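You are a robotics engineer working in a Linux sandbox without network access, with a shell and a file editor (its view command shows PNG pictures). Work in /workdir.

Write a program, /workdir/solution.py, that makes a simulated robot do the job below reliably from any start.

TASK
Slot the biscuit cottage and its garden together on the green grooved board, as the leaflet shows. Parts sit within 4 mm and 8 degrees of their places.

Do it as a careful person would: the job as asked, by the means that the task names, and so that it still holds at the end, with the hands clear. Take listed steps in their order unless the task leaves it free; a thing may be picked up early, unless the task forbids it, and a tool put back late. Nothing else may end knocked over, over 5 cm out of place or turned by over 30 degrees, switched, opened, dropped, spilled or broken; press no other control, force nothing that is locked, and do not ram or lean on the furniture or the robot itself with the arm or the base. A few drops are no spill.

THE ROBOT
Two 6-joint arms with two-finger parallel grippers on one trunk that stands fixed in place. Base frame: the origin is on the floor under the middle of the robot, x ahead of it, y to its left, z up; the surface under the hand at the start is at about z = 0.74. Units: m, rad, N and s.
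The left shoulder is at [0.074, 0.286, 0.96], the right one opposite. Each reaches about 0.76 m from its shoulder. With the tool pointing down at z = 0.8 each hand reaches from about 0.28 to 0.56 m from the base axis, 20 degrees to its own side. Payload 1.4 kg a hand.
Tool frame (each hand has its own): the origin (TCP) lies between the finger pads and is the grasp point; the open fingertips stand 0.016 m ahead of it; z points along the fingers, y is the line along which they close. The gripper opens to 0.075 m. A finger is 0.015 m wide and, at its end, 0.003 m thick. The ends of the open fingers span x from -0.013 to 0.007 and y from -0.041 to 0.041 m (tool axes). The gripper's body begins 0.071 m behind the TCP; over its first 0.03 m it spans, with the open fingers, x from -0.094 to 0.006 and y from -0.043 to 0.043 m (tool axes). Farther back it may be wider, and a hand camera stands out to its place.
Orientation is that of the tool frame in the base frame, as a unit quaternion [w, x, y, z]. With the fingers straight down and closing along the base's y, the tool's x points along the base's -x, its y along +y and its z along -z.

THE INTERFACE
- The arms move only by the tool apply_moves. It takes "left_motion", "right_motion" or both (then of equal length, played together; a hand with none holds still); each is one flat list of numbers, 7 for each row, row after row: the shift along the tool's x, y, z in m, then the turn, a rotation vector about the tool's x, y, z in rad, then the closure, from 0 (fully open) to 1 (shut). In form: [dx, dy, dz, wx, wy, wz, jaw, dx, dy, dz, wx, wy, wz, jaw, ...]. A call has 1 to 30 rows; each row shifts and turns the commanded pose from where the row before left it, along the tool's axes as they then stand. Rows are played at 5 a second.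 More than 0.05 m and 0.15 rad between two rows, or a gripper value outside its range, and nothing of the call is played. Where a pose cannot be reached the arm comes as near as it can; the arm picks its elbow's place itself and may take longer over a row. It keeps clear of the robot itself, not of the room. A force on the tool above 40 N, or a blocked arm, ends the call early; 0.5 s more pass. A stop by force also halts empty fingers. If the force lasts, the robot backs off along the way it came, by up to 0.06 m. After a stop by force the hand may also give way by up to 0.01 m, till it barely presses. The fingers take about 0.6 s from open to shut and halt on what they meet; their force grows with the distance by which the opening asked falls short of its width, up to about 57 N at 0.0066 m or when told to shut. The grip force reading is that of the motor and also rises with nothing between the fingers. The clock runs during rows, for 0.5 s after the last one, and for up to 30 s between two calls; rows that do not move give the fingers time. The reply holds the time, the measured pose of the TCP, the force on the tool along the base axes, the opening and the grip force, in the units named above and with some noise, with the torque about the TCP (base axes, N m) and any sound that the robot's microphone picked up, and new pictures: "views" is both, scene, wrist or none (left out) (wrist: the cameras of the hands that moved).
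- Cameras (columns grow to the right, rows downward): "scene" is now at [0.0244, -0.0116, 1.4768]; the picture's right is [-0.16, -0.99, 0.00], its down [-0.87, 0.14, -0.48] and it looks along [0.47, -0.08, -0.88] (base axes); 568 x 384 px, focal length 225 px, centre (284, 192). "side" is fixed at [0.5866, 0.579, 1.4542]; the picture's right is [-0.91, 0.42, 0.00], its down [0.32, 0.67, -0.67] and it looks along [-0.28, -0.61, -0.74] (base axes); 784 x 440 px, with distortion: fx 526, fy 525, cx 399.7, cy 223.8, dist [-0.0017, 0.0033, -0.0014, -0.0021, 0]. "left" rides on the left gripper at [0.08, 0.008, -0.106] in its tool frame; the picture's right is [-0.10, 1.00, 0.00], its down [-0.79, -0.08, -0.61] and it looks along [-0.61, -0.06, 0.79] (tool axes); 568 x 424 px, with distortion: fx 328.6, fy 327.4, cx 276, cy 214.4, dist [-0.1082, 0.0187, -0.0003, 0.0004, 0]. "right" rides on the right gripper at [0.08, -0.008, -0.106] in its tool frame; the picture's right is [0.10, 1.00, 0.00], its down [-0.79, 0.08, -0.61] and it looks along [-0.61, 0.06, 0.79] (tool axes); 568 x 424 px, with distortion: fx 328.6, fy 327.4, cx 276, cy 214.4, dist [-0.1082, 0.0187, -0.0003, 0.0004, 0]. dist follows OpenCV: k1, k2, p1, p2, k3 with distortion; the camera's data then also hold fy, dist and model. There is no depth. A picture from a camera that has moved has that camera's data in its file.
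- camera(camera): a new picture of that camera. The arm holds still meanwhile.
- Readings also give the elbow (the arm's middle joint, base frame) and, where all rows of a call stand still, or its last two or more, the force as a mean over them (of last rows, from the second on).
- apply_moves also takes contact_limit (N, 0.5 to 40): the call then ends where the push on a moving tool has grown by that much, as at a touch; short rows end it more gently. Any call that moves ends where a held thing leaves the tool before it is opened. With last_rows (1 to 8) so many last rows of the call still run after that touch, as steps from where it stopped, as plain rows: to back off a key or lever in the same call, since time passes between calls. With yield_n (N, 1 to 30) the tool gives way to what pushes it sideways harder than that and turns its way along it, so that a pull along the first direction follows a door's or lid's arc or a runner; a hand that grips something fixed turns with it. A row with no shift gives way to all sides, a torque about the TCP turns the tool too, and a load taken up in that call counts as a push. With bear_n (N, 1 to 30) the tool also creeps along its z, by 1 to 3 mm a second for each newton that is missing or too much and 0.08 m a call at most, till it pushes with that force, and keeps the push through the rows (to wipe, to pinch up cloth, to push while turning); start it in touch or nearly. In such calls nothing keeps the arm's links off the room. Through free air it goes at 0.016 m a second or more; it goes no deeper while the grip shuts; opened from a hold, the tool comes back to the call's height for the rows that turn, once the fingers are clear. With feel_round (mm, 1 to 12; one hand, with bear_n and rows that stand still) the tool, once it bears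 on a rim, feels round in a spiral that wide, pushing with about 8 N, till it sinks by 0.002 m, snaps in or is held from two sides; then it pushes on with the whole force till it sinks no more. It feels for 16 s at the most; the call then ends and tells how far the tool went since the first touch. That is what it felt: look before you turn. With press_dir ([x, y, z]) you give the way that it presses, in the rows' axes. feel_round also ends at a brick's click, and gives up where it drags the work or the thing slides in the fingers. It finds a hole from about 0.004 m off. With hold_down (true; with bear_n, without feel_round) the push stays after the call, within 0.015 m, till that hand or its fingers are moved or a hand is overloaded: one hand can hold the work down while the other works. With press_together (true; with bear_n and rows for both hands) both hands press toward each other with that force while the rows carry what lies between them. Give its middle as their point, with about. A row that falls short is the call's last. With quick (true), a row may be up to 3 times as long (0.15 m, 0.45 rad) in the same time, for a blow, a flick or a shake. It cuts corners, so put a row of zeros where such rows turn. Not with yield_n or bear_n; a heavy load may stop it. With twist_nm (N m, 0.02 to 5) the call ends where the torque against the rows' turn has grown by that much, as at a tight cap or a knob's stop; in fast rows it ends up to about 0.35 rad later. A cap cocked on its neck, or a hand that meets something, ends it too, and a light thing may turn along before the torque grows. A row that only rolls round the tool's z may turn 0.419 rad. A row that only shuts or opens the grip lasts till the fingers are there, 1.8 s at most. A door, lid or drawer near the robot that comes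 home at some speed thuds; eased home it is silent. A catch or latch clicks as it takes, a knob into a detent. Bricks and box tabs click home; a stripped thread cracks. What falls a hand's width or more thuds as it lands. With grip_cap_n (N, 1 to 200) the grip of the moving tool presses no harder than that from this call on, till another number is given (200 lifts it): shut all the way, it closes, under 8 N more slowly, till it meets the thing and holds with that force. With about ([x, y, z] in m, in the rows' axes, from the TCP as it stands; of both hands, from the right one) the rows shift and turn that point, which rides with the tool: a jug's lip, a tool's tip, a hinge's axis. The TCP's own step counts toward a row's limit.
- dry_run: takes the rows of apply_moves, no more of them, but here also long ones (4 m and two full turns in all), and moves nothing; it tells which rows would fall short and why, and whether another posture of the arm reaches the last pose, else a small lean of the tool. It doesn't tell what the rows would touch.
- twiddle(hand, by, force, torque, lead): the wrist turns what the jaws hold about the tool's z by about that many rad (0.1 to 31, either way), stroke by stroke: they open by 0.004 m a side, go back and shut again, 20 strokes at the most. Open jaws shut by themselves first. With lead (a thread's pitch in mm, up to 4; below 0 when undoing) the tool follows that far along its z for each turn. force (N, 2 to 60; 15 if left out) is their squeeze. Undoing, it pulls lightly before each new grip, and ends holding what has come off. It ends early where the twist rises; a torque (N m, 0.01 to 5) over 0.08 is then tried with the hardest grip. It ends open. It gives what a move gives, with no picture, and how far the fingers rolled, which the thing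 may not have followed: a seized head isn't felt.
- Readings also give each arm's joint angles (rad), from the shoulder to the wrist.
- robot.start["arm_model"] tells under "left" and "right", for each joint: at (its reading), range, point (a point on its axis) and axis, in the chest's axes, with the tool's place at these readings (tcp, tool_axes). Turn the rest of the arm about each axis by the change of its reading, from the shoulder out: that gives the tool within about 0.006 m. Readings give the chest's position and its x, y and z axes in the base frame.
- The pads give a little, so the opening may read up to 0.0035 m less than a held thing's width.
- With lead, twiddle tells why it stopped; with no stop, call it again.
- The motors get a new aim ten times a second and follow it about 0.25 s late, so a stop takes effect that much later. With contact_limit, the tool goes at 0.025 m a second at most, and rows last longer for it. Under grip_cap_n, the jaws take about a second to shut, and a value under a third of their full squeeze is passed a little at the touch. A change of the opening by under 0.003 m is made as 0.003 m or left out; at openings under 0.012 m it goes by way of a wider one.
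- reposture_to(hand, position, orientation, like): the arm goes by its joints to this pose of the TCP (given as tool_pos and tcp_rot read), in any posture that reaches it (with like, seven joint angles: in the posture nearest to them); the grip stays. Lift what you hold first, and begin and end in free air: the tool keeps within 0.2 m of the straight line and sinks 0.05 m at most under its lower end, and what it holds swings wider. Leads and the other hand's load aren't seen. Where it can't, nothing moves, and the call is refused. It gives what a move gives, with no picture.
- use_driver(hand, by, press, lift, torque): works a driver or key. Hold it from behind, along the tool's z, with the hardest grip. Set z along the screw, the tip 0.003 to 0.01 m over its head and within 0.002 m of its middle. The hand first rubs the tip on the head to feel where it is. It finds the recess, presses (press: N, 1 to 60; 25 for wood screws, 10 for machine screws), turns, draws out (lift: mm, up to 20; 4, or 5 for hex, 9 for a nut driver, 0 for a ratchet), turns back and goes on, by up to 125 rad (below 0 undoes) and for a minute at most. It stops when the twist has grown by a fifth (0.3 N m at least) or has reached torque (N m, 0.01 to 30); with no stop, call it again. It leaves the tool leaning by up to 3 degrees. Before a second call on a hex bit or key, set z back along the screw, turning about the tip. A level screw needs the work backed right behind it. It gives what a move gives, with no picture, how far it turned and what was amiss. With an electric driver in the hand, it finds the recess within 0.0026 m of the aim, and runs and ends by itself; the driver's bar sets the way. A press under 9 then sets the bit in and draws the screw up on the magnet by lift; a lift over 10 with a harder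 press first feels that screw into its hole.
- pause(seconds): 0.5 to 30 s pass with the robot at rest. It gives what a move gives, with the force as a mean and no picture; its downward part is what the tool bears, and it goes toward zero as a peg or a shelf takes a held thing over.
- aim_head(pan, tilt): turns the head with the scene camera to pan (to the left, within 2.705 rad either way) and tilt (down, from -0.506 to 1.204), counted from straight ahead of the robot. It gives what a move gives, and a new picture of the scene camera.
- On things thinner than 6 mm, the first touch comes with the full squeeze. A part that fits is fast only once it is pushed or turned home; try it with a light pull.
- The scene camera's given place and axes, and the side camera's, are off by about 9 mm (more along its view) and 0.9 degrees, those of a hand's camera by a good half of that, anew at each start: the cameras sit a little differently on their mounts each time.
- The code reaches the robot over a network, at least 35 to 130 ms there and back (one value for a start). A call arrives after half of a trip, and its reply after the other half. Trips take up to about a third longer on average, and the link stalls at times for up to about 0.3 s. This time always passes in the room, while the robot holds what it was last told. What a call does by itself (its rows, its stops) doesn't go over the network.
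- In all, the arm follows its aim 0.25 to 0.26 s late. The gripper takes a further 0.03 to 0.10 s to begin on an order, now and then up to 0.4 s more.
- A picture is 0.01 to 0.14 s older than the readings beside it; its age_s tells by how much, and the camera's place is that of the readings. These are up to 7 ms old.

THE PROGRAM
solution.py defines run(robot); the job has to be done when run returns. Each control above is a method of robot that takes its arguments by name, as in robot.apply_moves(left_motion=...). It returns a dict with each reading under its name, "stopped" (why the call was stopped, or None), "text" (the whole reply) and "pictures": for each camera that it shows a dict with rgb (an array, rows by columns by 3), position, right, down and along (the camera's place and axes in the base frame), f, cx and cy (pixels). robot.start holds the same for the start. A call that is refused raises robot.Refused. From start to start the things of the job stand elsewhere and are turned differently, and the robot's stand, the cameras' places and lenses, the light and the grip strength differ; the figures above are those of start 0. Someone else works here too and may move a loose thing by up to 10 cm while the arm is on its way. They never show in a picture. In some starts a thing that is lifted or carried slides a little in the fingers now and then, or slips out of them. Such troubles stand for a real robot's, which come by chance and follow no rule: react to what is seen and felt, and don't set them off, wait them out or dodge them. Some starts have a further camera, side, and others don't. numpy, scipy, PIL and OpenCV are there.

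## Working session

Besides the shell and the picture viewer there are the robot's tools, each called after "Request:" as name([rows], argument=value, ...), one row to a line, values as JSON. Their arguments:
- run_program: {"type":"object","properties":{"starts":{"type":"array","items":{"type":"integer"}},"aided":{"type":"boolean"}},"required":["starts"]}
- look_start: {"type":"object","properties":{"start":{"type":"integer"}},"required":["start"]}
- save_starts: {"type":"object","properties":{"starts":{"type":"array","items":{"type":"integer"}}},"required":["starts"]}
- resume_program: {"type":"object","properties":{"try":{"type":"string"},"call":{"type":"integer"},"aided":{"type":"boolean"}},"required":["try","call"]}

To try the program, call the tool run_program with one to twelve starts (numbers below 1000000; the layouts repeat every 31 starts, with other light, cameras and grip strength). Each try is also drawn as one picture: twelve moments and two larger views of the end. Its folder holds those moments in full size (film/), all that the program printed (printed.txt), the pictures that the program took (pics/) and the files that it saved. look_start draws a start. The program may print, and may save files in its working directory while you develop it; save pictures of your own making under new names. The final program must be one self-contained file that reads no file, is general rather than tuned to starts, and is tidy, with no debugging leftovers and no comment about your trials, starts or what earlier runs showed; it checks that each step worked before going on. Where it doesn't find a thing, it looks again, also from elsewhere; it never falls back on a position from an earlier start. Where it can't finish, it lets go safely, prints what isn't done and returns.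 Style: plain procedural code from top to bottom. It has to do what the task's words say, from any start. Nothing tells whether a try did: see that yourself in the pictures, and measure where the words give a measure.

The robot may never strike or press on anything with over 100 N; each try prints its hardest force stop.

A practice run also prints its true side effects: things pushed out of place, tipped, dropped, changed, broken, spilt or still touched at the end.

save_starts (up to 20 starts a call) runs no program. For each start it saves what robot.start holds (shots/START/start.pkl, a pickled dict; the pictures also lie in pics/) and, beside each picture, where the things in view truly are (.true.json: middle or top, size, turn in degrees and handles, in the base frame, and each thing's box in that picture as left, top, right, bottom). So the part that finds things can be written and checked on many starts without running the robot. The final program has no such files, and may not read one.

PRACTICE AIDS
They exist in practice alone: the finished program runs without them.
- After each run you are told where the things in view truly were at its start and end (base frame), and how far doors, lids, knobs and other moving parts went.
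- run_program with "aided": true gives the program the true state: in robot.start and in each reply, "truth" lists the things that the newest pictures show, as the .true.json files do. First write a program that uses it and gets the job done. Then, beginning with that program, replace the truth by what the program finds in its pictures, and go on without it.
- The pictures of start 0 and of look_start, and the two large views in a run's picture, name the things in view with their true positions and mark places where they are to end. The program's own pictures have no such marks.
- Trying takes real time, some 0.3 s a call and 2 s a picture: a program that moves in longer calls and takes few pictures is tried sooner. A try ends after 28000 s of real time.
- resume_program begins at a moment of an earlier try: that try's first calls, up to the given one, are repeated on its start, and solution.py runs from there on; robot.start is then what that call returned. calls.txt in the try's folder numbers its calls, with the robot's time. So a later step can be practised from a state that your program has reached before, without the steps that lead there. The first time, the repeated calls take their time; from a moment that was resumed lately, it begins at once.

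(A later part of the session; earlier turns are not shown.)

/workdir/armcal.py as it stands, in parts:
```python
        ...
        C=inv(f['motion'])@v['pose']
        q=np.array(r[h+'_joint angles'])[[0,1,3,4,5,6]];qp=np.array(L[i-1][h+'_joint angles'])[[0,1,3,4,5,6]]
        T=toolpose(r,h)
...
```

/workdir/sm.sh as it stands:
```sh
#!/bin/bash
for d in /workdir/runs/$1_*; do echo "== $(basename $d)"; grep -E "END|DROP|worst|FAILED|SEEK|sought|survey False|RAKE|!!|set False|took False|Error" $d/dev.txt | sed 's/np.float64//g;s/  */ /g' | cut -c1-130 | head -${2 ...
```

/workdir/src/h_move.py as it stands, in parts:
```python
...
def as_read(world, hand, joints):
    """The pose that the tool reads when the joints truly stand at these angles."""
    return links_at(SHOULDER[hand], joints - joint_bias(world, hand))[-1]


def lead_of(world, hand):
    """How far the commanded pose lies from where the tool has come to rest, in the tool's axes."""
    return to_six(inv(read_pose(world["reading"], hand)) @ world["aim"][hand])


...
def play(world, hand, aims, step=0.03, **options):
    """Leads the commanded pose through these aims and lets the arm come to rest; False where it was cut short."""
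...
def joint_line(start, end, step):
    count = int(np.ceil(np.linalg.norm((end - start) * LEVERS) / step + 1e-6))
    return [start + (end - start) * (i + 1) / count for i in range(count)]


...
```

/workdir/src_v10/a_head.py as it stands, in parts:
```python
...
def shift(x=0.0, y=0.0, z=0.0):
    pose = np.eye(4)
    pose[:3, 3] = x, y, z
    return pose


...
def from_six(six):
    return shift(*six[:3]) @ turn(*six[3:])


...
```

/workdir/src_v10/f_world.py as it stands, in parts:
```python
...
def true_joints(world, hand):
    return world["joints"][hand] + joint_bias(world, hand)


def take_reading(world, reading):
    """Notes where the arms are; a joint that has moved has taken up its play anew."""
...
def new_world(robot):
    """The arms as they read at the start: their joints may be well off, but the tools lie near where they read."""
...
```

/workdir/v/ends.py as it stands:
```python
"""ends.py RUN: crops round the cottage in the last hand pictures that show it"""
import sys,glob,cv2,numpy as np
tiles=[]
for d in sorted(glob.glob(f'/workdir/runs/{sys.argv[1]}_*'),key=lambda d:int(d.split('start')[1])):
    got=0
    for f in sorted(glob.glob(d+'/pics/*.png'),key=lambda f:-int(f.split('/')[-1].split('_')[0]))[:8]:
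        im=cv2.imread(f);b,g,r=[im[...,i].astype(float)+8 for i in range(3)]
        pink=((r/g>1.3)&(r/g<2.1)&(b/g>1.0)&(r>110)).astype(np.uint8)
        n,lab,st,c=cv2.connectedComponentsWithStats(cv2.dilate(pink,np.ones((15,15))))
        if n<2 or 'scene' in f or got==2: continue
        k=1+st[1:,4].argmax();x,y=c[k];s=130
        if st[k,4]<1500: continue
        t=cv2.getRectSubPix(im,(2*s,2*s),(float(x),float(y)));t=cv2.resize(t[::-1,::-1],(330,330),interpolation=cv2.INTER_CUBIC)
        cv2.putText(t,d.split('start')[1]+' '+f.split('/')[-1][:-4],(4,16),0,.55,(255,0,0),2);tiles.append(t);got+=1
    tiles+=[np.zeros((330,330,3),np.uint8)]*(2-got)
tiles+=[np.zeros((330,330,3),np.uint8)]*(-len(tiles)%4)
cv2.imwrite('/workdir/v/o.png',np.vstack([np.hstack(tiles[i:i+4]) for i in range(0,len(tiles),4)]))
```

Request:
run_program(starts=[134,135,136,137,138,139,140,141])

```text
start 134: the program ran to its end; ended at 1351 s after 799 calls; force stops 0; side effects: none; picture: runs/060_start134/film.png
truly, at the start (base frame, m): grooved board middle [0.494, -0.009, 0.747], turned -84.0 degrees; wall biscuit middle [0.554, 0.233, 0.778], turned -88.0 degrees; wall biscuit middle [0.512, 0.231, 0.778], turned -88.0 degrees; gable biscuit middle [0.638, 0.236, 0.807], turned -88.0 degrees; gable biscuit middle [0.596, 0.234, 0.807], turned -88.0 degrees; cleft tree biscuit middle [0.465, -0.343, 0.784], turned -95.0 degrees; pointed tree biscuit middle [0.518, -0.256, 0.793], turned -95.0 degrees; frog biscuit middle [0.473, -0.252, 0.775], turned -95.0 degrees; toadstool biscuit middle [0.42, -0.339, 0.772], turned -95.0 degrees; fence biscuit middle [0.375, -0.335, 0.767], turned -95.0 degrees; fence biscuit middle [0.384, -0.243, 0.767], turned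 -95.0 degrees; fence biscuit middle [0.33, -0.331, 0.767], turned -95.0 degrees; fence biscuit middle [0.339, -0.239, 0.767], turned -95.0 degrees; gate biscuit middle [0.429, -0.247, 0.771], turned -95.0 degrees; roof biscuit middle [0.42, 0.29, 0.744], turned -113.0 degrees; roof biscuit middle [0.322, 0.192, 0.744], turned -90.0 degrees
truly, at the end (base frame, m): grooved board middle [0.494, -0.009, 0.747], turned -84.0 degrees; wall biscuit middle [0.521, 0.074, 0.775], turned -174.0 degrees; wall biscuit middle [0.528, 0.003, 0.775], turned -174.0 degrees; gable biscuit middle [0.49, 0.035, 0.804], turned -84.0 degrees; gable biscuit middle [0.56, 0.042, 0.804], turned -84.0 degrees; cleft tree biscuit middle [0.557, -0.086, 0.781], turned -84.0 degrees; pointed tree biscuit middle [0.557, -0.086, 0.79], turned 5.0 degrees; frog biscuit middle [0.466, -0.074, 0.772], turned -85.0 degrees; toadstool biscuit middle [0.433, 0.069, 0.769], turned -84.0 degrees; fence biscuit middle [0.441, 0.118, 0.764], turned 6.0 degrees; fence biscuit middle [0.467, -0.145, 0.764], turned -174.0 degrees; fence biscuit middle [0.41, -0.091, 0.764], turned -84.0 degrees; fence biscuit middle [0.395, 0.052, 0.764], turned -84.0 degrees; gate biscuit middle [0.403, -0.019, 0.768], turned -84.0 degrees; roof biscuit middle [0.521, 0.076, 0.824], turned -174.0 degrees; roof biscuit middle [0.529, 0.0, 0.824], turned -174.0 degrees

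start 135: the program ran to its end; ended at 1390 s after 747 calls; force stops 0; side effects: none; picture: runs/060_start135/film.png
truly, at the start (base frame, m): grooved board middle [0.507, -0.049, 0.747], turned -96.0 degrees; wall biscuit middle [0.547, 0.207, 0.778], turned -84.0 degrees; wall biscuit middle [0.505, 0.203, 0.778], turned -84.0 degrees; gable biscuit middle [0.63, 0.216, 0.807], turned -84.0 degrees; gable biscuit middle [0.588, 0.212, 0.807], turned -84.0 degrees; cleft tree biscuit middle [0.538, -0.384, 0.784], turned -90.0 degrees; pointed tree biscuit middle [0.583, -0.292, 0.793], turned -90.0 degrees; frog biscuit middle [0.538, -0.292, 0.775], turned -90.0 degrees; toadstool biscuit middle [0.493, -0.384, 0.772], turned -90.0 degrees; fence biscuit middle [0.448, -0.383, 0.767], turned -90.0 degrees; fence biscuit middle [0.448, -0.291, 0.767], turned -90.0 degrees; fence biscuit middle [0.403, -0.383, 0.767], turned -90.0 degrees; fence biscuit middle [0.403, -0.291, 0.767], turned -90.0 degrees; gate biscuit middle [0.493, -0.292, 0.771], turned -90.0 degrees; roof biscuit middle [0.419, 0.197, 0.744], turned -75.0 degrees; roof biscuit middle [0.312, 0.12, 0.744], turned -78.0 degrees
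truly, at the end (base frame, m): grooved board middle [0.471, -0.043, 0.747], turned -96.0 degrees; wall biscuit middle [0.515, 0.035, 0.775], turned 174.0 degrees; wall biscuit middle [0.507, -0.037, 0.775], turned 174.0 degrees; gable biscuit middle [0.476, 0.003, 0.804], turned -96.0 degrees; gable biscuit middle [0.545, -0.004, 0.804], turned -96.0 degrees; cleft tree biscuit middle [0.517, -0.129, 0.781], turned -96.0 degrees; pointed tree biscuit middle [0.517, -0.129, 0.79], turned -6.0 degrees; frog biscuit middle [0.43, -0.101, 0.772], turned -96.0 degrees; toadstool biscuit middle [0.427, 0.048, 0.769], turned -96.0 degrees; fence biscuit middle [0.445, 0.092, 0.764], turned -5.0 degrees; fence biscuit middle [0.372, -0.104, 0.764], turned -96.0 degrees; fence biscuit middle [0.418, -0.17, 0.764], turned -6.0 degrees; fence biscuit middle [0.387, 0.038, 0.764], turned -96.0 degrees; gate biscuit middle [0.38, -0.033, 0.768], turned -96.0 degrees; roof biscuit middle [0.507, -0.039, 0.825], turned -6.0 degrees; roof biscuit middle [0.515, 0.037, 0.825], turned -6.0 degrees

start 136: the program ran to its end; ended at 2034 s after 1173 calls; force stops 0; side effects: none; picture: runs/060_start136/film.png
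truly, at the start (base frame, m): grooved board middle [0.383, -0.037, 0.747], turned -169.0 degrees; wall biscuit middle [0.478, 0.223, 0.778], turned -89.0 degrees; wall biscuit middle [0.436, 0.222, 0.778], turned -89.0 degrees; gable biscuit middle [0.562, 0.224, 0.807], turned -89.0 degrees; gable biscuit middle [0.52, 0.223, 0.807], turned -89.0 degrees; cleft tree biscuit middle [0.492, -0.357, 0.784], turned -85.0 degrees; pointed tree biscuit middle [0.529, -0.261, 0.793], turned -85.0 degrees; frog biscuit middle [0.484, -0.265, 0.775], turned -85.0 degrees; toadstool biscuit middle [0.448, -0.361, 0.772], turned -85.0 degrees; fence biscuit middle [0.403, -0.365, 0.767], turned -85.0 degrees; fence biscuit middle [0.394, -0.273, 0.767], turned -85.0 degrees; fence biscuit middle [0.358, -0.369, 0.767], turned -85.0 degrees; fence biscuit middle [0.35, -0.277, 0.767], turned -85.0 degrees; gate biscuit middle [0.439, -0.269, 0.771], turned -85.0 degrees; roof biscuit middle [0.359, 0.231, 0.744], turned -82.0 degrees; roof biscuit middle [0.256, 0.208, 0.744], turned -82.0 degrees
truly, at the end (base frame, m): grooved board middle [0.349, -0.044, 0.747], turned -167.0 degrees; wall biscuit middle [0.366, -0.077, 0.775], turned -77.0 degrees; wall biscuit middle [0.436, -0.061, 0.775], turned -77.0 degrees; gable biscuit middle [0.408, -0.103, 0.804], turned -167.0 degrees; gable biscuit middle [0.392, -0.035, 0.804], turned -167.0 degrees; cleft tree biscuit middle [0.282, -0.116, 0.781], turned 13.0 degrees; pointed tree biscuit middle [0.281, -0.116, 0.79], turned -77.0 degrees; frog biscuit middle [0.281, -0.024, 0.772], turned 13.0 degrees; toadstool biscuit middle [0.42, 0.026, 0.769], turned 12.0 degrees; fence biscuit middle [0.211, -0.035, 0.764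], turned -77.0 degrees; fence biscuit middle [0.259, 0.029, 0.764], turned 13.0 degrees; fence biscuit middle [0.469, 0.023, 0.764], turned -77.0 degrees; fence biscuit middle [0.399, 0.061, 0.764], turned 13.0 degrees; gate biscuit middle [0.328, 0.045, 0.768], turned 13.0 degrees; roof biscuit middle [0.363, -0.078, 0.824], turned -77.0 degrees; roof biscuit middle [0.437, -0.061, 0.824], turned -77.0 degrees

start 137: the program ran to its end; ended at 1902 s after 1348 calls; force stops 0; side effects: none; picture: runs/060_start137/film.png
truly, at the start (base frame, m): grooved board middle [0.46, -0.053, 0.747], turned -98.0 degrees; wall biscuit middle [0.545, 0.203, 0.778], turned -92.0 degrees; wall biscuit middle [0.503, 0.204, 0.778], turned -92.0 degrees; gable biscuit middle [0.629, 0.2, 0.807], turned -92.0 degrees; gable biscuit middle [0.587, 0.201, 0.807], turned -92.0 degrees; cleft tree biscuit middle [0.578, -0.404, 0.784], turned -80.0 degrees; pointed tree biscuit middle [0.606, -0.306, 0.793], turned -80.0 degrees; frog biscuit middle [0.562, -0.313, 0.775], turned -80.0 degrees; toadstool biscuit middle [0.533, -0.412, 0.772], turned -80.0 degrees; fence biscuit middle [0.489, -0.419, 0.767], turned -80.0 degrees; fence biscuit middle [0.473, -0.329, 0.767], turned -80.0 degrees; fence biscuit middle [0.445, -0.427, 0.767], turned -80.0 degrees; fence biscuit middle [0.429, -0.336, 0.767], turned -80.0 degrees; gate biscuit middle [0.518, -0.321, 0.771], turned -80.0 degrees; roof biscuit middle [0.42, 0.224, 0.744], turned -74.0 degrees; roof biscuit middle [0.33, 0.198, 0.744], turned -91.0 degrees
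truly, at the end (base frame, m): grooved board middle [0.46, -0.052, 0.747], turned -98.0 degrees; wall biscuit middle [0.506, 0.024, 0.775], turned 172.0 degrees; wall biscuit middle [0.496, -0.047, 0.775], turned 172.0 degrees; gable biscuit middle [0.467, -0.007, 0.804], turned -98.0 degrees; gable biscuit middle [0.536, -0.016, 0.804], turned -98.0 degrees; cleft tree biscuit middle [0.503, -0.141, 0.781], turned -98.0 degrees; pointed tree biscuit middle [0.502, -0.14, 0.79], turned -8.0 degrees; frog biscuit middle [0.417, -0.108, 0.772], turned -98.0 degrees; toadstool biscuit middle [0.419, 0.039, 0.769], turned -98.0 degrees; fence biscuit middle [0.438, 0.084, 0.764], turned -8.0 degrees; fence biscuit middle [0.359, -0.11, 0.764], turned -98.0 degrees; fence biscuit middle [0.402, -0.177, 0.764], turned 172.0 degrees; fence biscuit middle [0.379, 0.033, 0.764], turned -98.0 degrees; gate biscuit middle [0.369, -0.039, 0.768], turned -98.0 degrees; roof biscuit middle [0.507, 0.026, 0.824], turned -8.0 degrees; roof biscuit middle [0.496, -0.049, 0.824], turned 172.0 degrees

start 138: the program ran to its end; ended at 1249 s after 674 calls; force stops 0; side effects: none; picture: runs/060_start138/film.png
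truly, at the start (base frame, m): grooved board middle [0.456, -0.052, 0.747], turned -98.0 degrees; wall biscuit middle [0.519, 0.203, 0.778], turned -89.0 degrees; wall biscuit middle [0.477, 0.203, 0.778], turned -89.0 degrees; gable biscuit middle [0.603, 0.204, 0.807], turned -89.0 degrees; gable biscuit middle [0.561, 0.204, 0.807], turned -89.0 degrees; cleft tree biscuit middle [0.537, -0.375, 0.784], turned -92.0 degrees; pointed tree biscuit middle [0.584, -0.284, 0.793], turned -92.0 degrees; frog biscuit middle [0.539, -0.283, 0.775], turned -92.0 degrees; toadstool biscuit middle [0.492, -0.374, 0.772], turned -92.0 degrees; fence biscuit middle [0.447, -0.372, 0.767], turned -92.0 degrees; fence biscuit middle [0.449, -0.28, 0.767], turned -92.0 degrees; fence biscuit middle [0.402, -0.371, 0.767], turned -92.0 degrees; fence biscuit middle [0.404, -0.279, 0.767], turned -92.0 degrees; gate biscuit middle [0.494, -0.282, 0.771], turned -92.0 degrees; roof biscuit middle [0.406, 0.202, 0.744], turned -96.0 degrees; roof biscuit middle [0.307, 0.192, 0.744], turned -83.0 degrees
truly, at the end (base frame, m): grooved board middle [0.456, -0.051, 0.747], turned -98.0 degrees; wall biscuit middle [0.502, 0.024, 0.775], turned 172.0 degrees; wall biscuit middle [0.492, -0.048, 0.775], turned 172.0 degrees; gable biscuit middle [0.463, -0.008, 0.804], turned -98.0 degrees; gable biscuit middle [0.531, -0.017, 0.804], turned -98.0 degrees; cleft tree biscuit middle [0.499, -0.14, 0.781], turned -98.0 degrees; pointed tree biscuit middle [0.499, -0.14, 0.79], turned -7.0 degrees; frog biscuit middle [0.413, -0.107, 0.772], turned -98.0 degrees; toadstool biscuit middle [0.415, 0.04, 0.769], turned -98.0 degrees; fence biscuit middle [0.435, 0.085, 0.764], turned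 -8.0 degrees; fence biscuit middle [0.355, -0.109, 0.764], turned -98.0 degrees; fence biscuit middle [0.398, -0.176, 0.764], turned -8.0 degrees; fence biscuit middle [0.375, 0.032, 0.764], turned -98.0 degrees; gate biscuit middle [0.365, -0.039, 0.768], turned -98.0 degrees; roof biscuit middle [0.502, 0.025, 0.824], turned 172.0 degrees; roof biscuit middle [0.492, -0.05, 0.824], turned 172.0 degrees

start 139: the program ran to its end; ended at 1238 s after 684 calls; force stops 0; side effects: none; picture: runs/060_start139/film.png
truly, at the start (base frame, m): grooved board middle [0.37, -0.053, 0.747], turned -88.0 degrees; wall biscuit middle [0.444, 0.222, 0.778], turned -80.0 degrees; wall biscuit middle [0.402, 0.215, 0.778], turned -80.0 degrees; gable biscuit middle [0.527, 0.237, 0.807], turned -80.0 degrees; gable biscuit middle [0.485, 0.23, 0.807], turned -80.0 degrees; cleft tree biscuit middle [0.458, -0.362, 0.784], turned -86.0 degrees; pointed tree biscuit middle [0.497, -0.267, 0.793], turned -86.0 degrees; frog biscuit middle [0.452, -0.27, 0.775], turned -86.0 degrees; toadstool biscuit middle [0.414, -0.365, 0.772], turned -86.0 degrees; fence biscuit middle [0.369, -0.368, 0.767], turned -86.0 degrees; fence biscuit middle [0.363, -0.276, 0.767], turned -86.0 degrees; fence biscuit middle [0.324, -0.371, 0.767], turned -86.0 degrees; fence biscuit middle [0.318, -0.279, 0.767], turned -86.0 degrees; gate biscuit middle [0.407, -0.273, 0.771], turned -86.0 degrees; roof biscuit middle [0.316, 0.237, 0.744], turned -100.0 degrees; roof biscuit middle [0.227, 0.234, 0.744], turned -87.0 degrees
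truly, at the end (base frame, m): grooved board middle [0.37, -0.053, 0.747], turned -88.0 degrees; wall biscuit middle [0.402, 0.029, 0.775], turned -177.0 degrees; wall biscuit middle [0.405, -0.043, 0.775], turned -177.0 degrees; gable biscuit middle [0.438, -0.006, 0.804], turned -88.0 degrees; gable biscuit middle [0.368, -0.008, 0.804], turned -88.0 degrees; cleft tree biscuit middle [0.428, -0.133, 0.781], turned -87.0 degrees; pointed tree biscuit middle [0.428, -0.132, 0.79], turned 2.0 degrees; frog biscuit middle [0.338, -0.116, 0.772], turned -88.0 degrees; toadstool biscuit middle [0.313, 0.029, 0.769], turned -88.0 degrees; fence biscuit middle [0.275, 0.015, 0.764], turned -88.0 degrees; fence biscuit middle [0.336, -0.187, 0.764], turned -178.0 degrees; fence biscuit middle [0.281, -0.129, 0.764], turned -88.0 degrees; fence biscuit middle [0.324, 0.077, 0.764], turned 3.0 degrees; gate biscuit middle [0.278, -0.057, 0.768], turned 92.0 degrees; roof biscuit middle [0.405, -0.045, 0.824], turned -178.0 degrees; roof biscuit middle [0.402, 0.031, 0.824], turned -178.0 degrees

start 140: the program ran to its end; ended at 1152 s after 657 calls; force stops 0; side effects: none; picture: runs/060_start140/film.png
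truly, at the start (base frame, m): grooved board middle [0.472, 0.007, 0.747], turned -89.0 degrees; wall biscuit middle [0.545, 0.26, 0.778], turned -84.0 degrees; wall biscuit middle [0.503, 0.256, 0.778], turned -84.0 degrees; gable biscuit middle [0.629, 0.27, 0.807], turned -84.0 degrees; gable biscuit middle [0.587, 0.265, 0.807], turned -84.0 degrees; cleft tree biscuit middle [0.555, -0.314, 0.784], turned -89.0 degrees; pointed tree biscuit middle [0.599, -0.221, 0.793], turned -89.0 degrees; frog biscuit middle [0.554, -0.222, 0.775], turned -89.0 degrees; toadstool biscuit middle [0.51, -0.315, 0.772], turned -89.0 degrees; fence biscuit middle [0.465, -0.316, 0.767], turned -89.0 degrees; fence biscuit middle [0.464, -0.224, 0.767], turned -89.0 degrees; fence biscuit middle [0.42, -0.316, 0.767], turned -89.0 degrees; fence biscuit middle [0.419, -0.224, 0.767], turned -89.0 degrees; gate biscuit middle [0.509, -0.223, 0.771], turned -89.0 degrees; roof biscuit middle [0.416, 0.26, 0.744], turned -89.0 degrees; roof biscuit middle [0.318, 0.257, 0.744], turned -87.0 degrees
truly, at the end (base frame, m): grooved board middle [0.472, 0.007, 0.747], turned -89.0 degrees; wall biscuit middle [0.506, 0.088, 0.775], turned -179.0 degrees; wall biscuit middle [0.507, 0.016, 0.775], turned -179.0 degrees; gable biscuit middle [0.472, 0.051, 0.804], turned -89.0 degrees; gable biscuit middle [0.541, 0.052, 0.804], turned -89.0 degrees; cleft tree biscuit middle [0.528, -0.074, 0.781], turned -89.0 degrees; pointed tree biscuit middle [0.528, -0.074, 0.79], turned 0.0 degrees; frog biscuit middle [0.438, -0.056, 0.772], turned -89.0 degrees; toadstool biscuit middle [0.418, 0.091, 0.769], turned -89.0 degrees; fence biscuit middle [0.43, 0.138, 0.764], turned 1.0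 degrees; fence biscuit middle [0.433, -0.126, 0.764], turned -179.0 degrees; fence biscuit middle [0.381, -0.066, 0.764], turned -89.0 degrees; fence biscuit middle [0.379, 0.077, 0.764], turned -89.0 degrees; gate biscuit middle [0.38, 0.006, 0.768], turned -89.0 degrees; roof biscuit middle [0.505, 0.09, 0.824], turned -179.0 degrees; roof biscuit middle [0.507, 0.014, 0.825], turned -179.0 degrees

start 141: the program ran to its end; ended at 1169 s after 686 calls; force stops 0; side effects: none; picture: runs/060_start141/film.png
truly, at the start (base frame, m): grooved board middle [0.481, 0.004, 0.747], turned -92.0 degrees; wall biscuit middle [0.603, 0.276, 0.778], turned -92.0 degrees; wall biscuit middle [0.561, 0.277, 0.778], turned -92.0 degrees; gable biscuit middle [0.687, 0.273, 0.807], turned -92.0 degrees; gable biscuit middle [0.645, 0.274, 0.807], turned -92.0 degrees; cleft tree biscuit middle [0.594, -0.346, 0.784], turned -99.0 degrees; pointed tree biscuit middle [0.653, -0.262, 0.793], turned -99.0 degrees; frog biscuit middle [0.608, -0.255, 0.775], turned -99.0 degrees; toadstool biscuit middle [0.549, -0.339, 0.772], turned -99.0 degrees; fence biscuit middle [0.505, -0.332, 0.767], turned -99.0 degrees; fence biscuit middle [0.519, -0.241, 0.767], turned -99.0 degrees; fence biscuit middle [0.46, -0.325, 0.767], turned -99.0 degrees; fence biscuit middle [0.475, -0.234, 0.767], turned -99.0 degrees; gate biscuit middle [0.564, -0.248, 0.771], turned -99.0 degrees; roof biscuit middle [0.474, 0.274, 0.744], turned -89.0 degrees; roof biscuit middle [0.363, 0.286, 0.744], turned -74.0 degrees
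truly, at the end (base frame, m): grooved board middle [0.48, 0.004, 0.747], turned -92.0 degrees; wall biscuit middle [0.517, 0.084, 0.775], turned 178.0 degrees; wall biscuit middle [0.515, 0.012, 0.775], turned 178.0 degrees; gable biscuit middle [0.481, 0.048, 0.804], turned -92.0 degrees; gable biscuit middle [0.551, 0.047, 0.804], turned -92.0 degrees; cleft tree biscuit middle [0.533, -0.079, 0.781], turned -92.0 degrees; pointed tree biscuit middle [0.533, -0.078, 0.79], turned -2.0 degrees; frog biscuit middle [0.444, -0.057, 0.772], turned -92.0 degrees; toadstool biscuit middle [0.43, 0.09, 0.769], turned -91.0 degrees; fence biscuit middle [0.445, 0.138, 0.764], turned -2.0 degrees; fence biscuit middle [0.437, -0.126, 0.764], turned -2.0 degrees; fence biscuit middle [0.386, -0.065, 0.764], turned -92.0 degrees; fence biscuit middle [0.39, 0.079, 0.764], turned -92.0 degrees; gate biscuit middle [0.389, 0.007, 0.768], turned -92.0 degrees; roof biscuit middle [0.517, 0.086, 0.824], turned 178.0 degrees; roof biscuit middle [0.515, 0.01, 0.824], turned -2.0 degrees
```

```bash
cd /workdir && ./sm.sh 060 22; python3 v/ends.py 060
```

```text
== 060_start134
 463 !! call 269 apply_moves stopped in row 5 (left hand): the held thing left the tool; the commanded pose is now the measured on
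 833 set False frog 7 misfit [17.7 12.6] pre call 496 t 810.0
 851 set False frog 7 misfit [20.8 11.7] pre call 501 t 826.6
1181 took False 0.0749 0.1 call 669
1445 END t 1350.8 cpu 181 open {}
1445 worst (((1.0993902523284689), (0.9189642213473845)), 'roof 2')
== 060_start135
 260 RAKE board [516.3 -49.7 740. ] [ -0. -0. -95.] way [-1. 0.09] 40.0 call 102
 589 !! call 317 apply_moves stopped in row 11 (right hand): the held thing left the tool; the commanded pose is now the measured 
 589 set False roof 2 misfit [147.3 84.4] pre call 317 t 604.3
 589 SEEK roof 2 [383. 76. 849.] call 318
 632 sought True roof 2 [358. 90. 742.]
1468 END t 1390.0 cpu 220 open {}
1468 worst (((1.234198436862643), (0.727558542857853)), 'roof 2')
== 060_start136
 519 RAKE board [378.8 -38.4 740. ] [ -0.1 0. -168.1] way [-0.98 -0.21] 40.0 call 261
 622 took False 0.0745 0.1 call 313
 861 set False toadstool 6 misfit [22.8 0.6] pre 8.2/1.8/1 call 425 t 795.6
1010 set False toadstool 6 misfit [24.4 0.5] pre 10.1/0.7/1 call 495 t 896.8
1164 set False toadstool 6 misfit [24.1 0.6] pre 10.6/1.1/1 call 561 t 993.3
1313 set False toadstool 6 misfit [24.9 0.9] pre 10.0/0.9/1 call 631 t 1090.4
1396 set False toadstool 6 misfit [392.1 83. ] pre 6.2/2.6/1 call 697 t 1166.5
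1718 RAKE gumdrop 1 [ 566.7 -482.7 740. ] [0. 0. 0.] way [-1. 0.09] 150.0 call 872
2369 END t 2033.8 cpu 464 open {}
2369 worst (((1.3776213874440402), (0.25552768296269235)), 'gumdrop 2')
== 060_start137
 566 !! call 326 apply_moves stopped in row 10 (left hand): the held thing left the tool; the commanded pose is now the measured o
 566 set False roof 1 misfit [166.3 53. ] pre call 326 t 580.6
 566 SEEK roof 1 [447. 176. 802.] call 327
 609 sought True roof 1 [430. 198. 743.]
1237 set False gate 5 misfit [24. 0.6] pre 7.9/9.4/1 call 731 t 1150.1
1757 set False fence 2 misfit [25.2 0.8] pre 8.7/11.5/2 call 1098 t 1616.7
1893 set False fence 2 misfit [23. 0.6] pre 8.2/8.2/1 call 1197 t 1725.0
2021 set False fence 2 misfit [23. 0.6] pre 7.7/8.7/0 call 1293 t 1820.5
2106 END t 1902.4 cpu 263 open {}
2106 worst (((1.3694539793155127), (0.7564913631774574)), 'roof 1')
== 060_start138
 113 SEEK board [449. -40. 740.] call 18
 133 sought True board [452. -39. 740.]
1360 END t 1249.4 cpu 170 open {}
1360 worst (((1.076841676049346), (0.18018423931993802)), 'gumdrop 1')
== 060_start139
 504 took False 0.075 0.1 call 269
 563 RAKE roof 1 [228. 231.5 740. ] [ 0. -0. 92.2] way [1. 0.04] 80.0 call 298
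1399 END t 1237.6 cpu 202 open {}
1399 worst (((0.9189107228546852), (0.2820248453076995)), 'gumdrop 1')
== 060_start140
1025 set False fence 1 misfit [21.3 0.5] pre 7.6/1.1/0 call 538 t 953.9
1247 !! call 649 apply_moves None ['left hand out of reach, approached as far as the arm can: row 13 (row 13: the arm would meet t
1270 END t 1151.7 cpu 151 open {}
1270 worst (((0.9376402554041839), (0.46527431810350905)), 'fence 3')
== 060_start141
1277 END t 1169.2 cpu 148 open {}
1277 worst (((1.1409128154505581), (0.7317686322693017)), 'gumdrop 2')
```

View /workdir/v/o.png

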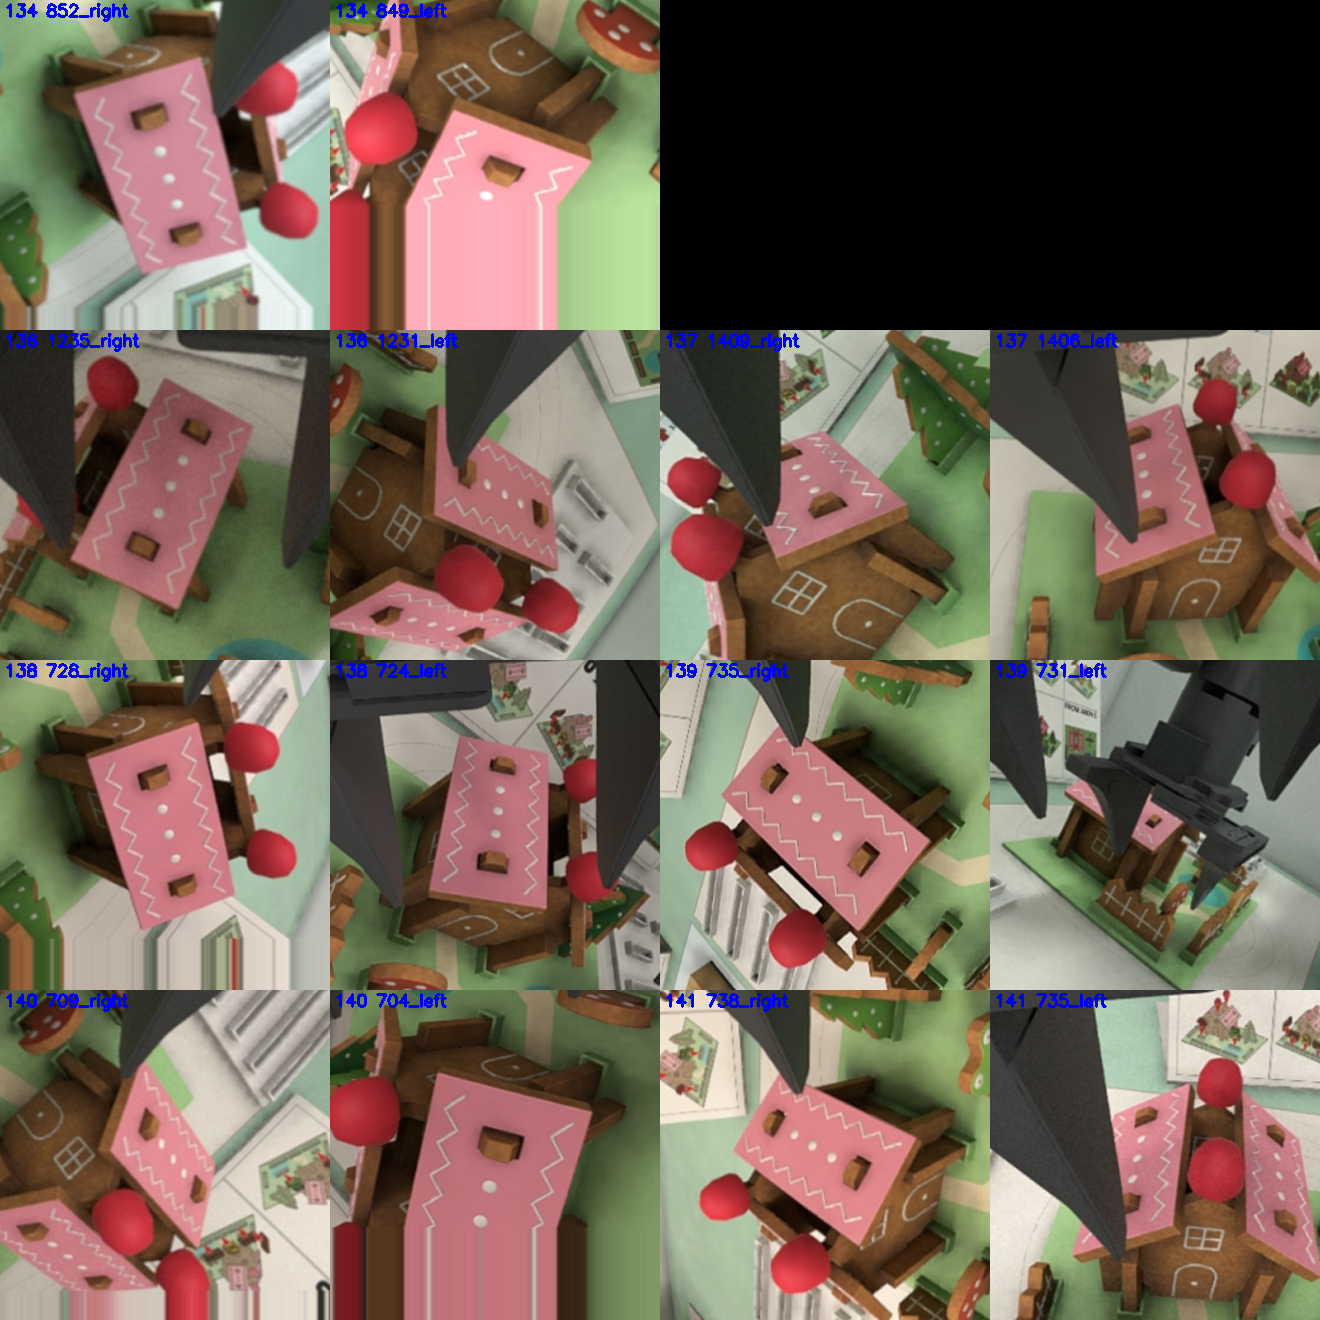

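```bash
cd /workdir && grep -E "TAKE (toad|gate|fence)|line |lower |set (False|True) (toad|gate|fence)" runs/060_start136/dev.txt | sed -n '/TAKE toad/,/TAKE gate/p' | grep -v "line " | cut -c1-170 | head -34; echo; grep -E "TAKE (toad|gate|fence)|line |lower |set (False|True) (toad|gate|fence)" runs/060_start137/dev.txt | sed -n '/TAKE gate/,$p' | cut -c1-190 | head -30
```

```text
 699 TAKE toadstool 6 right edge-7 at [-0. -1. 31.] tilt 0 cost 0.0 to board [-85. -52.] call 355
 752   lower False 12.6/0.2/2 9.0/1.7/4 5.9/1.3/6 6.0/0.9/12
 787   lower False 14.0/0.9/3 10.0/0.5/4 10.0/0.2/9
 819   lower False 14.2/0.9/3 10.5/0.2/5 7.5/1.6/7 7.3/1.9/12
 857   lower False 16.4/0.8/4 13.3/0.6/6 8.4/2.2/6 7.5/2.1/11
 861  set False toadstool 6 misfit [22.8  0.6] pre 8.2/1.8/1 call 425 t 795.6
 901   lower False 13.8/0.8/4 9.5/1.4/5 9.5/1.1/10
 930   lower False 15.5/0.4/3 12.1/0.3/5 9.9/0.3/8
 960   lower False 15.9/0.7/-1 15.3/2.8/4 9.7/0.9/4 8.3/1.7/8
1007   lower False 11.8/1.1/-4 9.8/0.4/-1 9.5/0.3/4 9.0/0.2/9
1010  set False toadstool 6 misfit [24.4  0.5] pre 10.1/0.7/1 call 495 t 896.8
1045   lower False 12.1/0.6/2 10.4/1.1/5 9.8/0.8/10
1079   lower False 14.5/0.3/-3 10.4/1.0/-1 10.6/2.9/4 9.4/2.1/8
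1110   lower False 11.1/0.7/0 10.1/0.4/5 9.8/0.2/10
1161   lower False 14.3/1.4/-2 12.3/2.4/2 10.0/0.9/5 9.7/1.2/10
1164  set False toadstool 6 misfit [24.1  0.6] pre 10.6/1.1/1 call 561 t 993.3
1197   lower False 15.1/0.6/2 11.3/1.9/4 10.3/1.9/9
1231   lower False 12.2/0.5/-3 9.8/0.4/-0 10.0/1.6/5 10.0/1.6/10
1263   lower False 14.0/0.4/0 10.4/2.0/2 10.0/1.8/7
1310   lower False 13.2/0.8/1 9.8/0.6/3 9.3/0.7/8
1313  set False toadstool 6 misfit [24.9  0.9] pre 10.0/0.9/1 call 631 t 1090.4
1342   lower False 13.5/0.3/-1 10.7/1.0/2 7.1/1.2/5 6.6/0.9/10
1357   lower False 16.5/0.4/2 10.0/2.0/2 8.1/0.6/5 7.6/0.2/10
1375   lower False 16.2/0.7/-2 14.5/2.2/2 10.4/1.8/4 6.4/0.7/5 6.0/0.7/11
1393   lower False 15.1/0.7/2 10.7/1.5/4 6.1/1.8/5 5.5/2.3/10
1396  set False toadstool 6 misfit [392.1  83. ] pre 6.2/2.6/1 call 697 t 1166.5
1422   lower False 12.1/0.7/-2 11.0/3.5/3 6.7/1.7/4 5.8/1.6/9
1442   lower False 15.1/0.7/2 12.2/3.2/5 6.3/2.0/4 5.7/2.2/9
1460   lower True 14.1/0.8/1 11.0/3.4/4 5.4/1.5/4 0.0/1.5/4
1465  set True toadstool 6 misfit [388.8  83.4] pre 0.7/2.2/0 call 759 t 1231.5
1466 TAKE toadstool 6 right edge-7 at [-0. -1. 31.] tilt 0 cost 1.0 to board [-85. -52.] call 759
1503   lower True 15.3/0.4/2 10.8/1.0/3 8.6/2.2/7 2.0/1.7/6 1.6/1.5/9
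1528   lower True 14.5/0.7/3 9.3/0.5/3 4.8/0.7/4 0.8/0.6/5
1535  set True toadstool 6 misfit [0.2 0.4] pre 0.5/0.6/0 call 802 t 1299.7

1044 TAKE gate 5 right edge-21 at [-0. -2. 33.] tilt 0 cost 0.1 to board [  0. -92.] call 612
1102   line True 22.4/8.1/2 15.8/4.3/2 13.8/3.4/1 12.3/2.6/1 12.2/2.4/-0 12.1/2.4/-1 12.1/2.3/-2 12.2/2.0/-3 12.2/2.3/-3
1107   lower False 12.2/2.3/-3 9.4/2.3/-1 7.9/2.5/3 7.4/3.5/8
1148   line True 10.1/9.7/2 23.0/11.5/-3 20.6/4.5/2 16.0/3.3/2 14.5/3.3/1 13.9/2.4/1 13.3/2.4/2 13.3/2.5/2 12.4/2.3/2 12.3/2.3/1
1152   lower False 12.3/2.3/1 8.0/2.2/2 7.7/2.8/7
1193   line True 9.8/9.2/2 22.7/10.9/-3 16.2/4.7/-3 15.1/3.3/-3 15.9/2.1/-1 15.7/2.2/-0 15.6/2.7/1 15.4/3.0/1 13.8/2.2/1 12.8/1.9/1
1196   lower False 12.8/1.9/1 7.9/2.3/1 7.7/5.2/6
1228   line True 9.7/11.2/2 22.6/13.1/-4 18.3/3.3/-2 18.0/1.9/0 16.2/1.7/0 15.6/2.0/1 14.4/1.8/1 13.2/2.5/1 12.9/2.7/0 11.7/2.0/-1
1233   lower False 11.7/2.0/-1 9.3/2.7/2 7.4/3.4/6 6.9/4.3/11
1237  set False gate 5 misfit [24.   0.6] pre 7.9/9.4/1 call 731 t 1150.1
1269   line True 23.1/9.2/2 15.9/4.2/1 13.5/2.0/0 13.2/1.7/1 13.1/1.9/1 11.7/2.3/-1 11.6/2.0/-2 12.4/1.6/-2
1277   lower True 12.4/1.6/-2 11.5/2.9/2 6.7/2.6/3 2.4/1.4/4 -1.1/1.3/5
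1285  set True gate 5 misfit [0.5 0.2] pre 0.5/2.3/1 call 761 t 1183.8
1290 TAKE fence 4 right face-42 at [ 0.  0. 30.] tilt 0 cost 1.6 to board [-132.  -40.] call 761
1357   line True 23.0/6.5/3 16.1/1.9/3 15.4/1.8/3 13.9/1.8/3 13.6/1.8/4 13.5/1.8/4 13.4/1.8/4 10.9/1.3/2 10.7/1.7/0
1363   lower True 10.7/1.7/0 7.2/1.1/2 6.6/0.9/7 0.4/1.3/6
1370  set True fence 4 misfit [0.5 0.3] pre 0.8/3.0/0 call 805 t 1251.0
1372 TAKE fence 1 right edge-21 at [-0. -2. 37.] tilt 0 cost 0.4 to board [-72. -92.] call 805
1420   line True 22.1/6.9/3 13.2/2.8/0 13.3/2.8/0 12.5/2.6/-1 12.5/2.5/-1 12.8/2.3/-1 12.8/2.4/-1 12.9/2.3/-1 12.9/2.2/-1
1425   lower False 12.9/2.2/-1 12.6/4.3/4 8.7/3.2/5 8.3/4.4/10
1441   line True 11.9/10.5/3 18.9/9.6/-4 16.6/0.7/-4
1447   lower False 16.6/0.7/-4 16.5/3.2/2 12.4/3.2/3 8.9/3.2/4 8.5/4.7/9
1480   line True 9.5/9.4/1 22.4/9.9/-4 21.0/3.5/1 17.1/2.8/2 16.1/2.7/2 14.9/2.4/2 10.4/2.2/-2 12.2/2.0/-2 12.8/2.1/-3
1484   lower False 12.8/2.1/-3 10.6/2.9/0 8.7/2.9/4 6.9/2.3/7
1512   line True 9.2/4.8/2 20.3/4.1/-6 17.8/2.3/-4 16.7/1.5/-3 16.4/1.5/-3 15.8/2.3/-2 15.2/2.2/-2 15.2/1.9/-1 16.6/2.3/1 15.6/1.9/1
1518   lower True 15.6/1.9/1 11.5/2.3/3 7.8/3.1/4 0.6/2.0/2
1531  set True fence 1 misfit [0.3 0.3] pre 0.8/1.5/0 call 917 t 1398.9
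1532 TAKE fence 3 right edge-7 at [-0. -1. 31.] tilt 0 cost 0.2 to board [ 72. -92.] call 917
1571   line True 23.1/7.0/1 15.4/3.2/1 13.4/2.5/-0 12.8/2.8/-0 11.9/1.8/-1 11.8/1.5/-2 12.6/1.6/-3 12.6/1.4/-3 12.8/1.7/-3
1576   lower False 12.8/1.7/-3 11.5/2.8/1 8.6/3.5/3 8.3/4.0/9
```

```bash
cd /workdir && cat v/ends.py; grep -E "travel right|!!" runs/060_start137/dev.txt | sed 's/  */ /g' | cut -c1-110 | awk 'NR%2==1 || /!!/' | head -50
```

```text
"""ends.py RUN: crops round the cottage in the last hand pictures that show it"""
import sys,glob,cv2,numpy as np
tiles=[]
for d in sorted(glob.glob(f'/workdir/runs/{sys.argv[1]}_*'),key=lambda d:int(d.split('start')[1])):
    got=0
    for f in sorted(glob.glob(d+'/pics/*.png'),key=lambda f:-int(f.split('/')[-1].split('_')[0]))[:8]:
        im=cv2.imread(f);b,g,r=[im[...,i].astype(float)+8 for i in range(3)]
        pink=((r/g>1.3)&(r/g<2.1)&(b/g>1.0)&(r>110)).astype(np.uint8)
        n,lab,st,c=cv2.connectedComponentsWithStats(cv2.dilate(pink,np.ones((15,15))))
        if n<2 or 'scene' in f or got==2: continue
        k=1+st[1:,4].argmax();x,y=c[k];s=130
        if st[k,4]<1500: continue
        t=cv2.getRectSubPix(im,(2*s,2*s),(float(x),float(y)));t=cv2.resize(t[::-1,::-1],(330,330),interpolation=cv2.INTER_CUBIC)
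        cv2.putText(t,d.split('start')[1]+' '+f.split('/')[-1][:-4],(4,16),0,.55,(255,0,0),2);tiles.append(t);got+=1
    tiles+=[np.zeros((330,330,3),np.uint8)]*(2-got)
tiles+=[np.zeros((330,330,3),np.uint8)]*(-len(tiles)%4)
cv2.imwrite('/workdir/v/o.png',np.vstack([np.hstack(tiles[i:i+4]) for i in range(0,len(tiles),4)]))
 4 travel right True [ 0.331 -0.309 1.149] lead [-0.3 -0.6 -1.3] [-0.3 -0.5 -0.2] call 2
 112 travel right True [0.393 0.01 0.856] lead [-1.1 0.8 0.4] [ 0.2 0.5 -0.3] call 18
 120 travel right True [ 0.486 -0.104 0.875] lead [-0.4 0.9 -0.3] [0.2 0.6 0.3] call 22
 127 travel right True [ 0.327 -0.305 1.149] lead [ 0.3 -2.1 -2.4] [ 0.1 -0.1 -0.3] call 26
 149 travel right True [ 0.336 -0.402 0.829] lead [0. 0.6 1.2] [ 0.1 0.2 -0.3] call 35
 159 travel right True [ 0.558 -0.409 0.854] lead [ 2.1 -1.8 3.5] [-0.1 0.3 -0. ] call 40
 208 travel right True [ 0.327 -0.308 1.149] lead [ 1.7 -1. -0.8] [-0.2 0.2 0.2] call 77
 264 travel right True [ 0.453 -0.073 0.874] lead [0. 1.1 0.3] [ 0.2 -0.2 -0.2] call 112
 309 travel right True [ 0.498 -0.146 0.893] lead [-0.9 -0.8 0.1] [-0. -0.5 -0.3] call 151
 381 travel right True [ 0.406 -0.208 0.95 ] lead [-0.6 -2.6 -0.8] [-0.1 0.2 0.1] call 196
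 459 travel right True [ 0.449 -0.218 0.938] lead [-2.5 1.8 -1.5] [0.1 0.5 0.3] call 245
 513 travel right True [ 0.484 -0.073 0.858] lead [-2.8 -1.3 0.6] [-0.3 -0.5 0.1] call 286
 566 !! call 326 apply_moves stopped in row 10 (left hand): the held thing left the tool; the commanded pose i
 616 travel right True [ 0.329 -0.304 1.151] lead [ 0.2 -4.1 -3.9] [ 0.3 -0.4 0.3] call 343
 666 travel right True [ 0.525 -0.408 0.832] lead [-3.3 -7.4 -4.4] [ 0.7 -0.9 -0.3] call 372
 775 travel right True [ 0.555 -0.31 0.841] lead [ 0.2 -5.9 -1.3] [ 0.2 -0.2 -0. ] call 437
 843 travel right True [ 0.294 -0.045 0.8 ] lead [ 4.7 -2. -0.4] [ 0.1 0.3 -0.2] call 481
 914 travel right True [ 0.349 -0.436 0.797] lead [6.3 1.1 3. ] [-0. 0.5 0. ] call 526
1049 travel right True [ 0.51 -0.318 0.832] lead [ 0.9 -7.9 0.4] [ 0.4 0.1 -0.1] call 614
1240 travel right True [ 0.361 -0.034 0.801] lead [-2.2 -7.1 2.8] [ 0.5 -0.1 0.1] call 732
1323 travel right True [0.431 0.088 0.8 ] lead [ 0.4 -6.1 4.5] [ 0.6 -0. -0.2] call 778
1395 travel right True [0.371 0.036 0.804] lead [-1.7 -6.7 3.7] [ 0.3 -0.5 0.2] call 824
1550 travel right True [ 0.355 -0.106 0.796] lead [-0.9 -7.2 1.5] [ 0.3 -0.2 0.4] call 933
1643 travel right True [ 0.399 -0.174 0.797] lead [-6.6 0.2 0.5] [-0.1 -0.2 0.2] call 1003
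1896 travel right True [ 0.398 -0.173 0.796] lead [-7.6 0.6 -0.7] [-0.5 -0.3 0.2] call 1198
2101 travel right True [ 0.402 -0.062 0.847] lead [-3. -5. -1.] [ 0. -0.1 -0.6] call 1346
```

```bash
cd /workdir && cat > t.py <<'E'
import re,glob,numpy as np
for d in sorted(glob.glob('runs/05[58]_*')+glob.glob('runs/060_*')):
    stops=[int(m) for m in re.findall(r'!! call (\d+)',open(d+'/dev.txt').read())]
    if not stops: continue
    tr={int(c) for c in re.findall(r'travel \w+ True.*call (\d+)',open(d+'/dev.txt').read())}
    rows=[]
    for l in open(d+'/plays.txt'):
        m=re.match(r'(\d+) (\w) t \S+ pos \[(.*?)\] lead \[(.*?)\]',l);rows.append((int(m[1]),m[2],np.array(m[4].split(),float)))
    s=stops[0];nxt=stops[1] if len(stops)>1 else 9999
    print(d[5:],stops,re.search(r'!! call \d+ apply_moves (.{40})',open(d+'/dev.txt').read())[1])
    for h in 'lr':
        b=[x for c,k,x in rows if k==h and c<s and c in tr];a=[x for c,k,x in rows if k==h and s<c<nxt and c in tr];last=[x for c,k,x in rows if k==h and c<s][-1]
        if a: print('   ',h,'before',np.mean(b,0).round(1),'last lead',last,'after',np.mean(a,0).round(1),len(a))
E
python3 t.py; grep -E "^32[5-7]" runs/060_start137/calls.txt | cut -c1-300
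```

```text
055_start120 [138] stopped in row 1 (right hand): the held 
    l before [-0.2 -0.1 -2.1] last lead [ 0.4 -1.2  3.4] after [-0.4 -0.9  0.7] 29
    r before [ 0.1 -0.2 -0.3] last lead [ 2.6 -0.4  4.8] after [-1.6  2.1 -1.4] 36
055_start122 [513] None ['left hand out of reach, approache
    l before [-1.1  0.3 -0.8] last lead [-1.9  1.2 -2.5] after [-0.6 -0.1  4.4] 18
    r before [ 0.8 -0.3 -1.2] last lead [3.1 3.6 4.3] after [ 1.2 -0.4  2.1] 17
055_start125 [322] stopped in row 18 (left hand): the held 
    l before [-0.4 -0.5 -0.7] last lead [ 2.3 -0.1  2.8] after [-0.7 -0.5 -0.5] 31
    r before [-0.8 -0.4 -0.3] last lead [-1.8 -1.   2.3] after [ 1.9 -2.6  1. ] 27
058_start128 [659] None ['left hand out of reach, approache
    l before [-0.4  0.3 -1.8] last lead [ 1.4  1.  -2.2] after [-4.4 -0.6 -2.7] 3
    r before [ 0.2  0.6 -0.8] last lead [-0.5  0.4 -3.9] after [-0.9 -1.6 -2. ] 3
058_start131 [224] stopped in row 5 (left hand): the held t
    l before [-0.8 -0.2 -0.4] last lead [ 0.1  0.1 -1. ] after [ 0.5  1.  -1.2] 29
    r before [ 0.   0.3 -0.8] last lead [ 0.4 -1.1 -0.6] after [-0.9  1.  -1.1] 29
058_start132 [520] None ['left hand out of reach, approache
    l before [-1.   0.1 -0.7] last lead [-4.1 -0.8 -0.6] after [0.6 1.  0. ] 9
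    r before [-0.8 -0.1 -1.3] last lead [-1.5  0.8  0.9] after [-1.5 -0.6 -5.6] 9
060_start134 [269] stopped in row 5 (left hand): the held t
    l before [-0.   0.1 -0.4] last lead [ 1.6  0.6 -1.4] after [ 0.7  1.1 -1.1] 33
    r before [ 0.6 -0.1 -0.6] last lead [2.3 0.1 5. ] after [ 0.2 -0.8  1.2] 34
060_start135 [317] stopped in row 11 (right hand): the held
    l before [ 0.1 -0.9 -1.8] last lead [ 0.3 -3.1  0.3] after [-1.2 -3.9  0.7] 29
    r before [ 0.1  0.2 -1. ] last lead [ 1.3 -0.2  5.4] after [-1.1 -0.5 -1.7] 30
060_start137 [326] stopped in row 10 (left hand): the held 
    l before [ 0.2  0.2 -1.2] last lead [ 2.1 -0.   6. ] after [-0.6  0.4 -0.8] 51
    r before [-0.1 -1.1 -1.1] last lead [-2.2 -4.2  0.6] after [ 0.1 -6.2 -1.1] 27
060_start140 [649] None ['left hand out of reach, approache
    l before [ 0.  -0.1 -1. ] last lead [ 1.3  1.4 -2. ] after [ 1.8 -1.  -4.4] 2
    r before [0.6 0.1 0.2] last lead [2.6 0.5 5.3] after [1.6 0.8 2. ] 2
325 576.7 s apply_moves
326 580.6 s apply_moves
327 581.8 s apply_moves
```

```bash
cd /workdir && cat > solution.py <<'E'
import sys; sys.path.insert(0,'/workdir')
from core import *
def run(robot):
    w=new_world(robot)
    for h in HANDS: play(w,h,[as_read(w,h,j) for j in joint_line(true_joints(w,h),PARK[h],.04)],.048)
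    def probe(tag,h):
        A=w['aim'][h];L=[]
        for d in np.r_[np.eye(3),-np.eye(3)]*.025:
            play(w,h,[shift(*d)@A,A],.006);l=lead_of(w,h);L.append(np.r_[A[:3,:3]@l[:3]*1e3,A[:3,:3]@l[3:]/DEG])
        print(tag,h,np.mean(L,0).round(1),np.std(L,0).round(1))
    for h in HANDS:
        probe('base',h)
        for k in range(2):
            w['aim'][h]=w['aim'][h]@from_six(np.r_[.004,-.007,.005,.01,-.02,0]*(1-2*k))
            probe('drift',h)
            A=w['aim'][h];x,y,z,s=Rotation.from_matrix(A[:3,:3]).as_quat();t=w['reading']['t'];j=np.array(w['reading'][h+'_joint angles'])
            r=robot.reposture_to(hand=h,position=A[:3,3].tolist(),orientation=[s,x,y,z],like=list(w['reading'][h+'_joint angles']))
            take_reading(w,r);print('took',r['t']-t,r['stopped'],(np.array(r[h+'_joint angles'])-j).round(3),(lead_of(w,h)[:3]*1e3).round(1),r['text'][:100].replace('\n','|'))
            probe('after',h)
E
```

```text
(no output)
```

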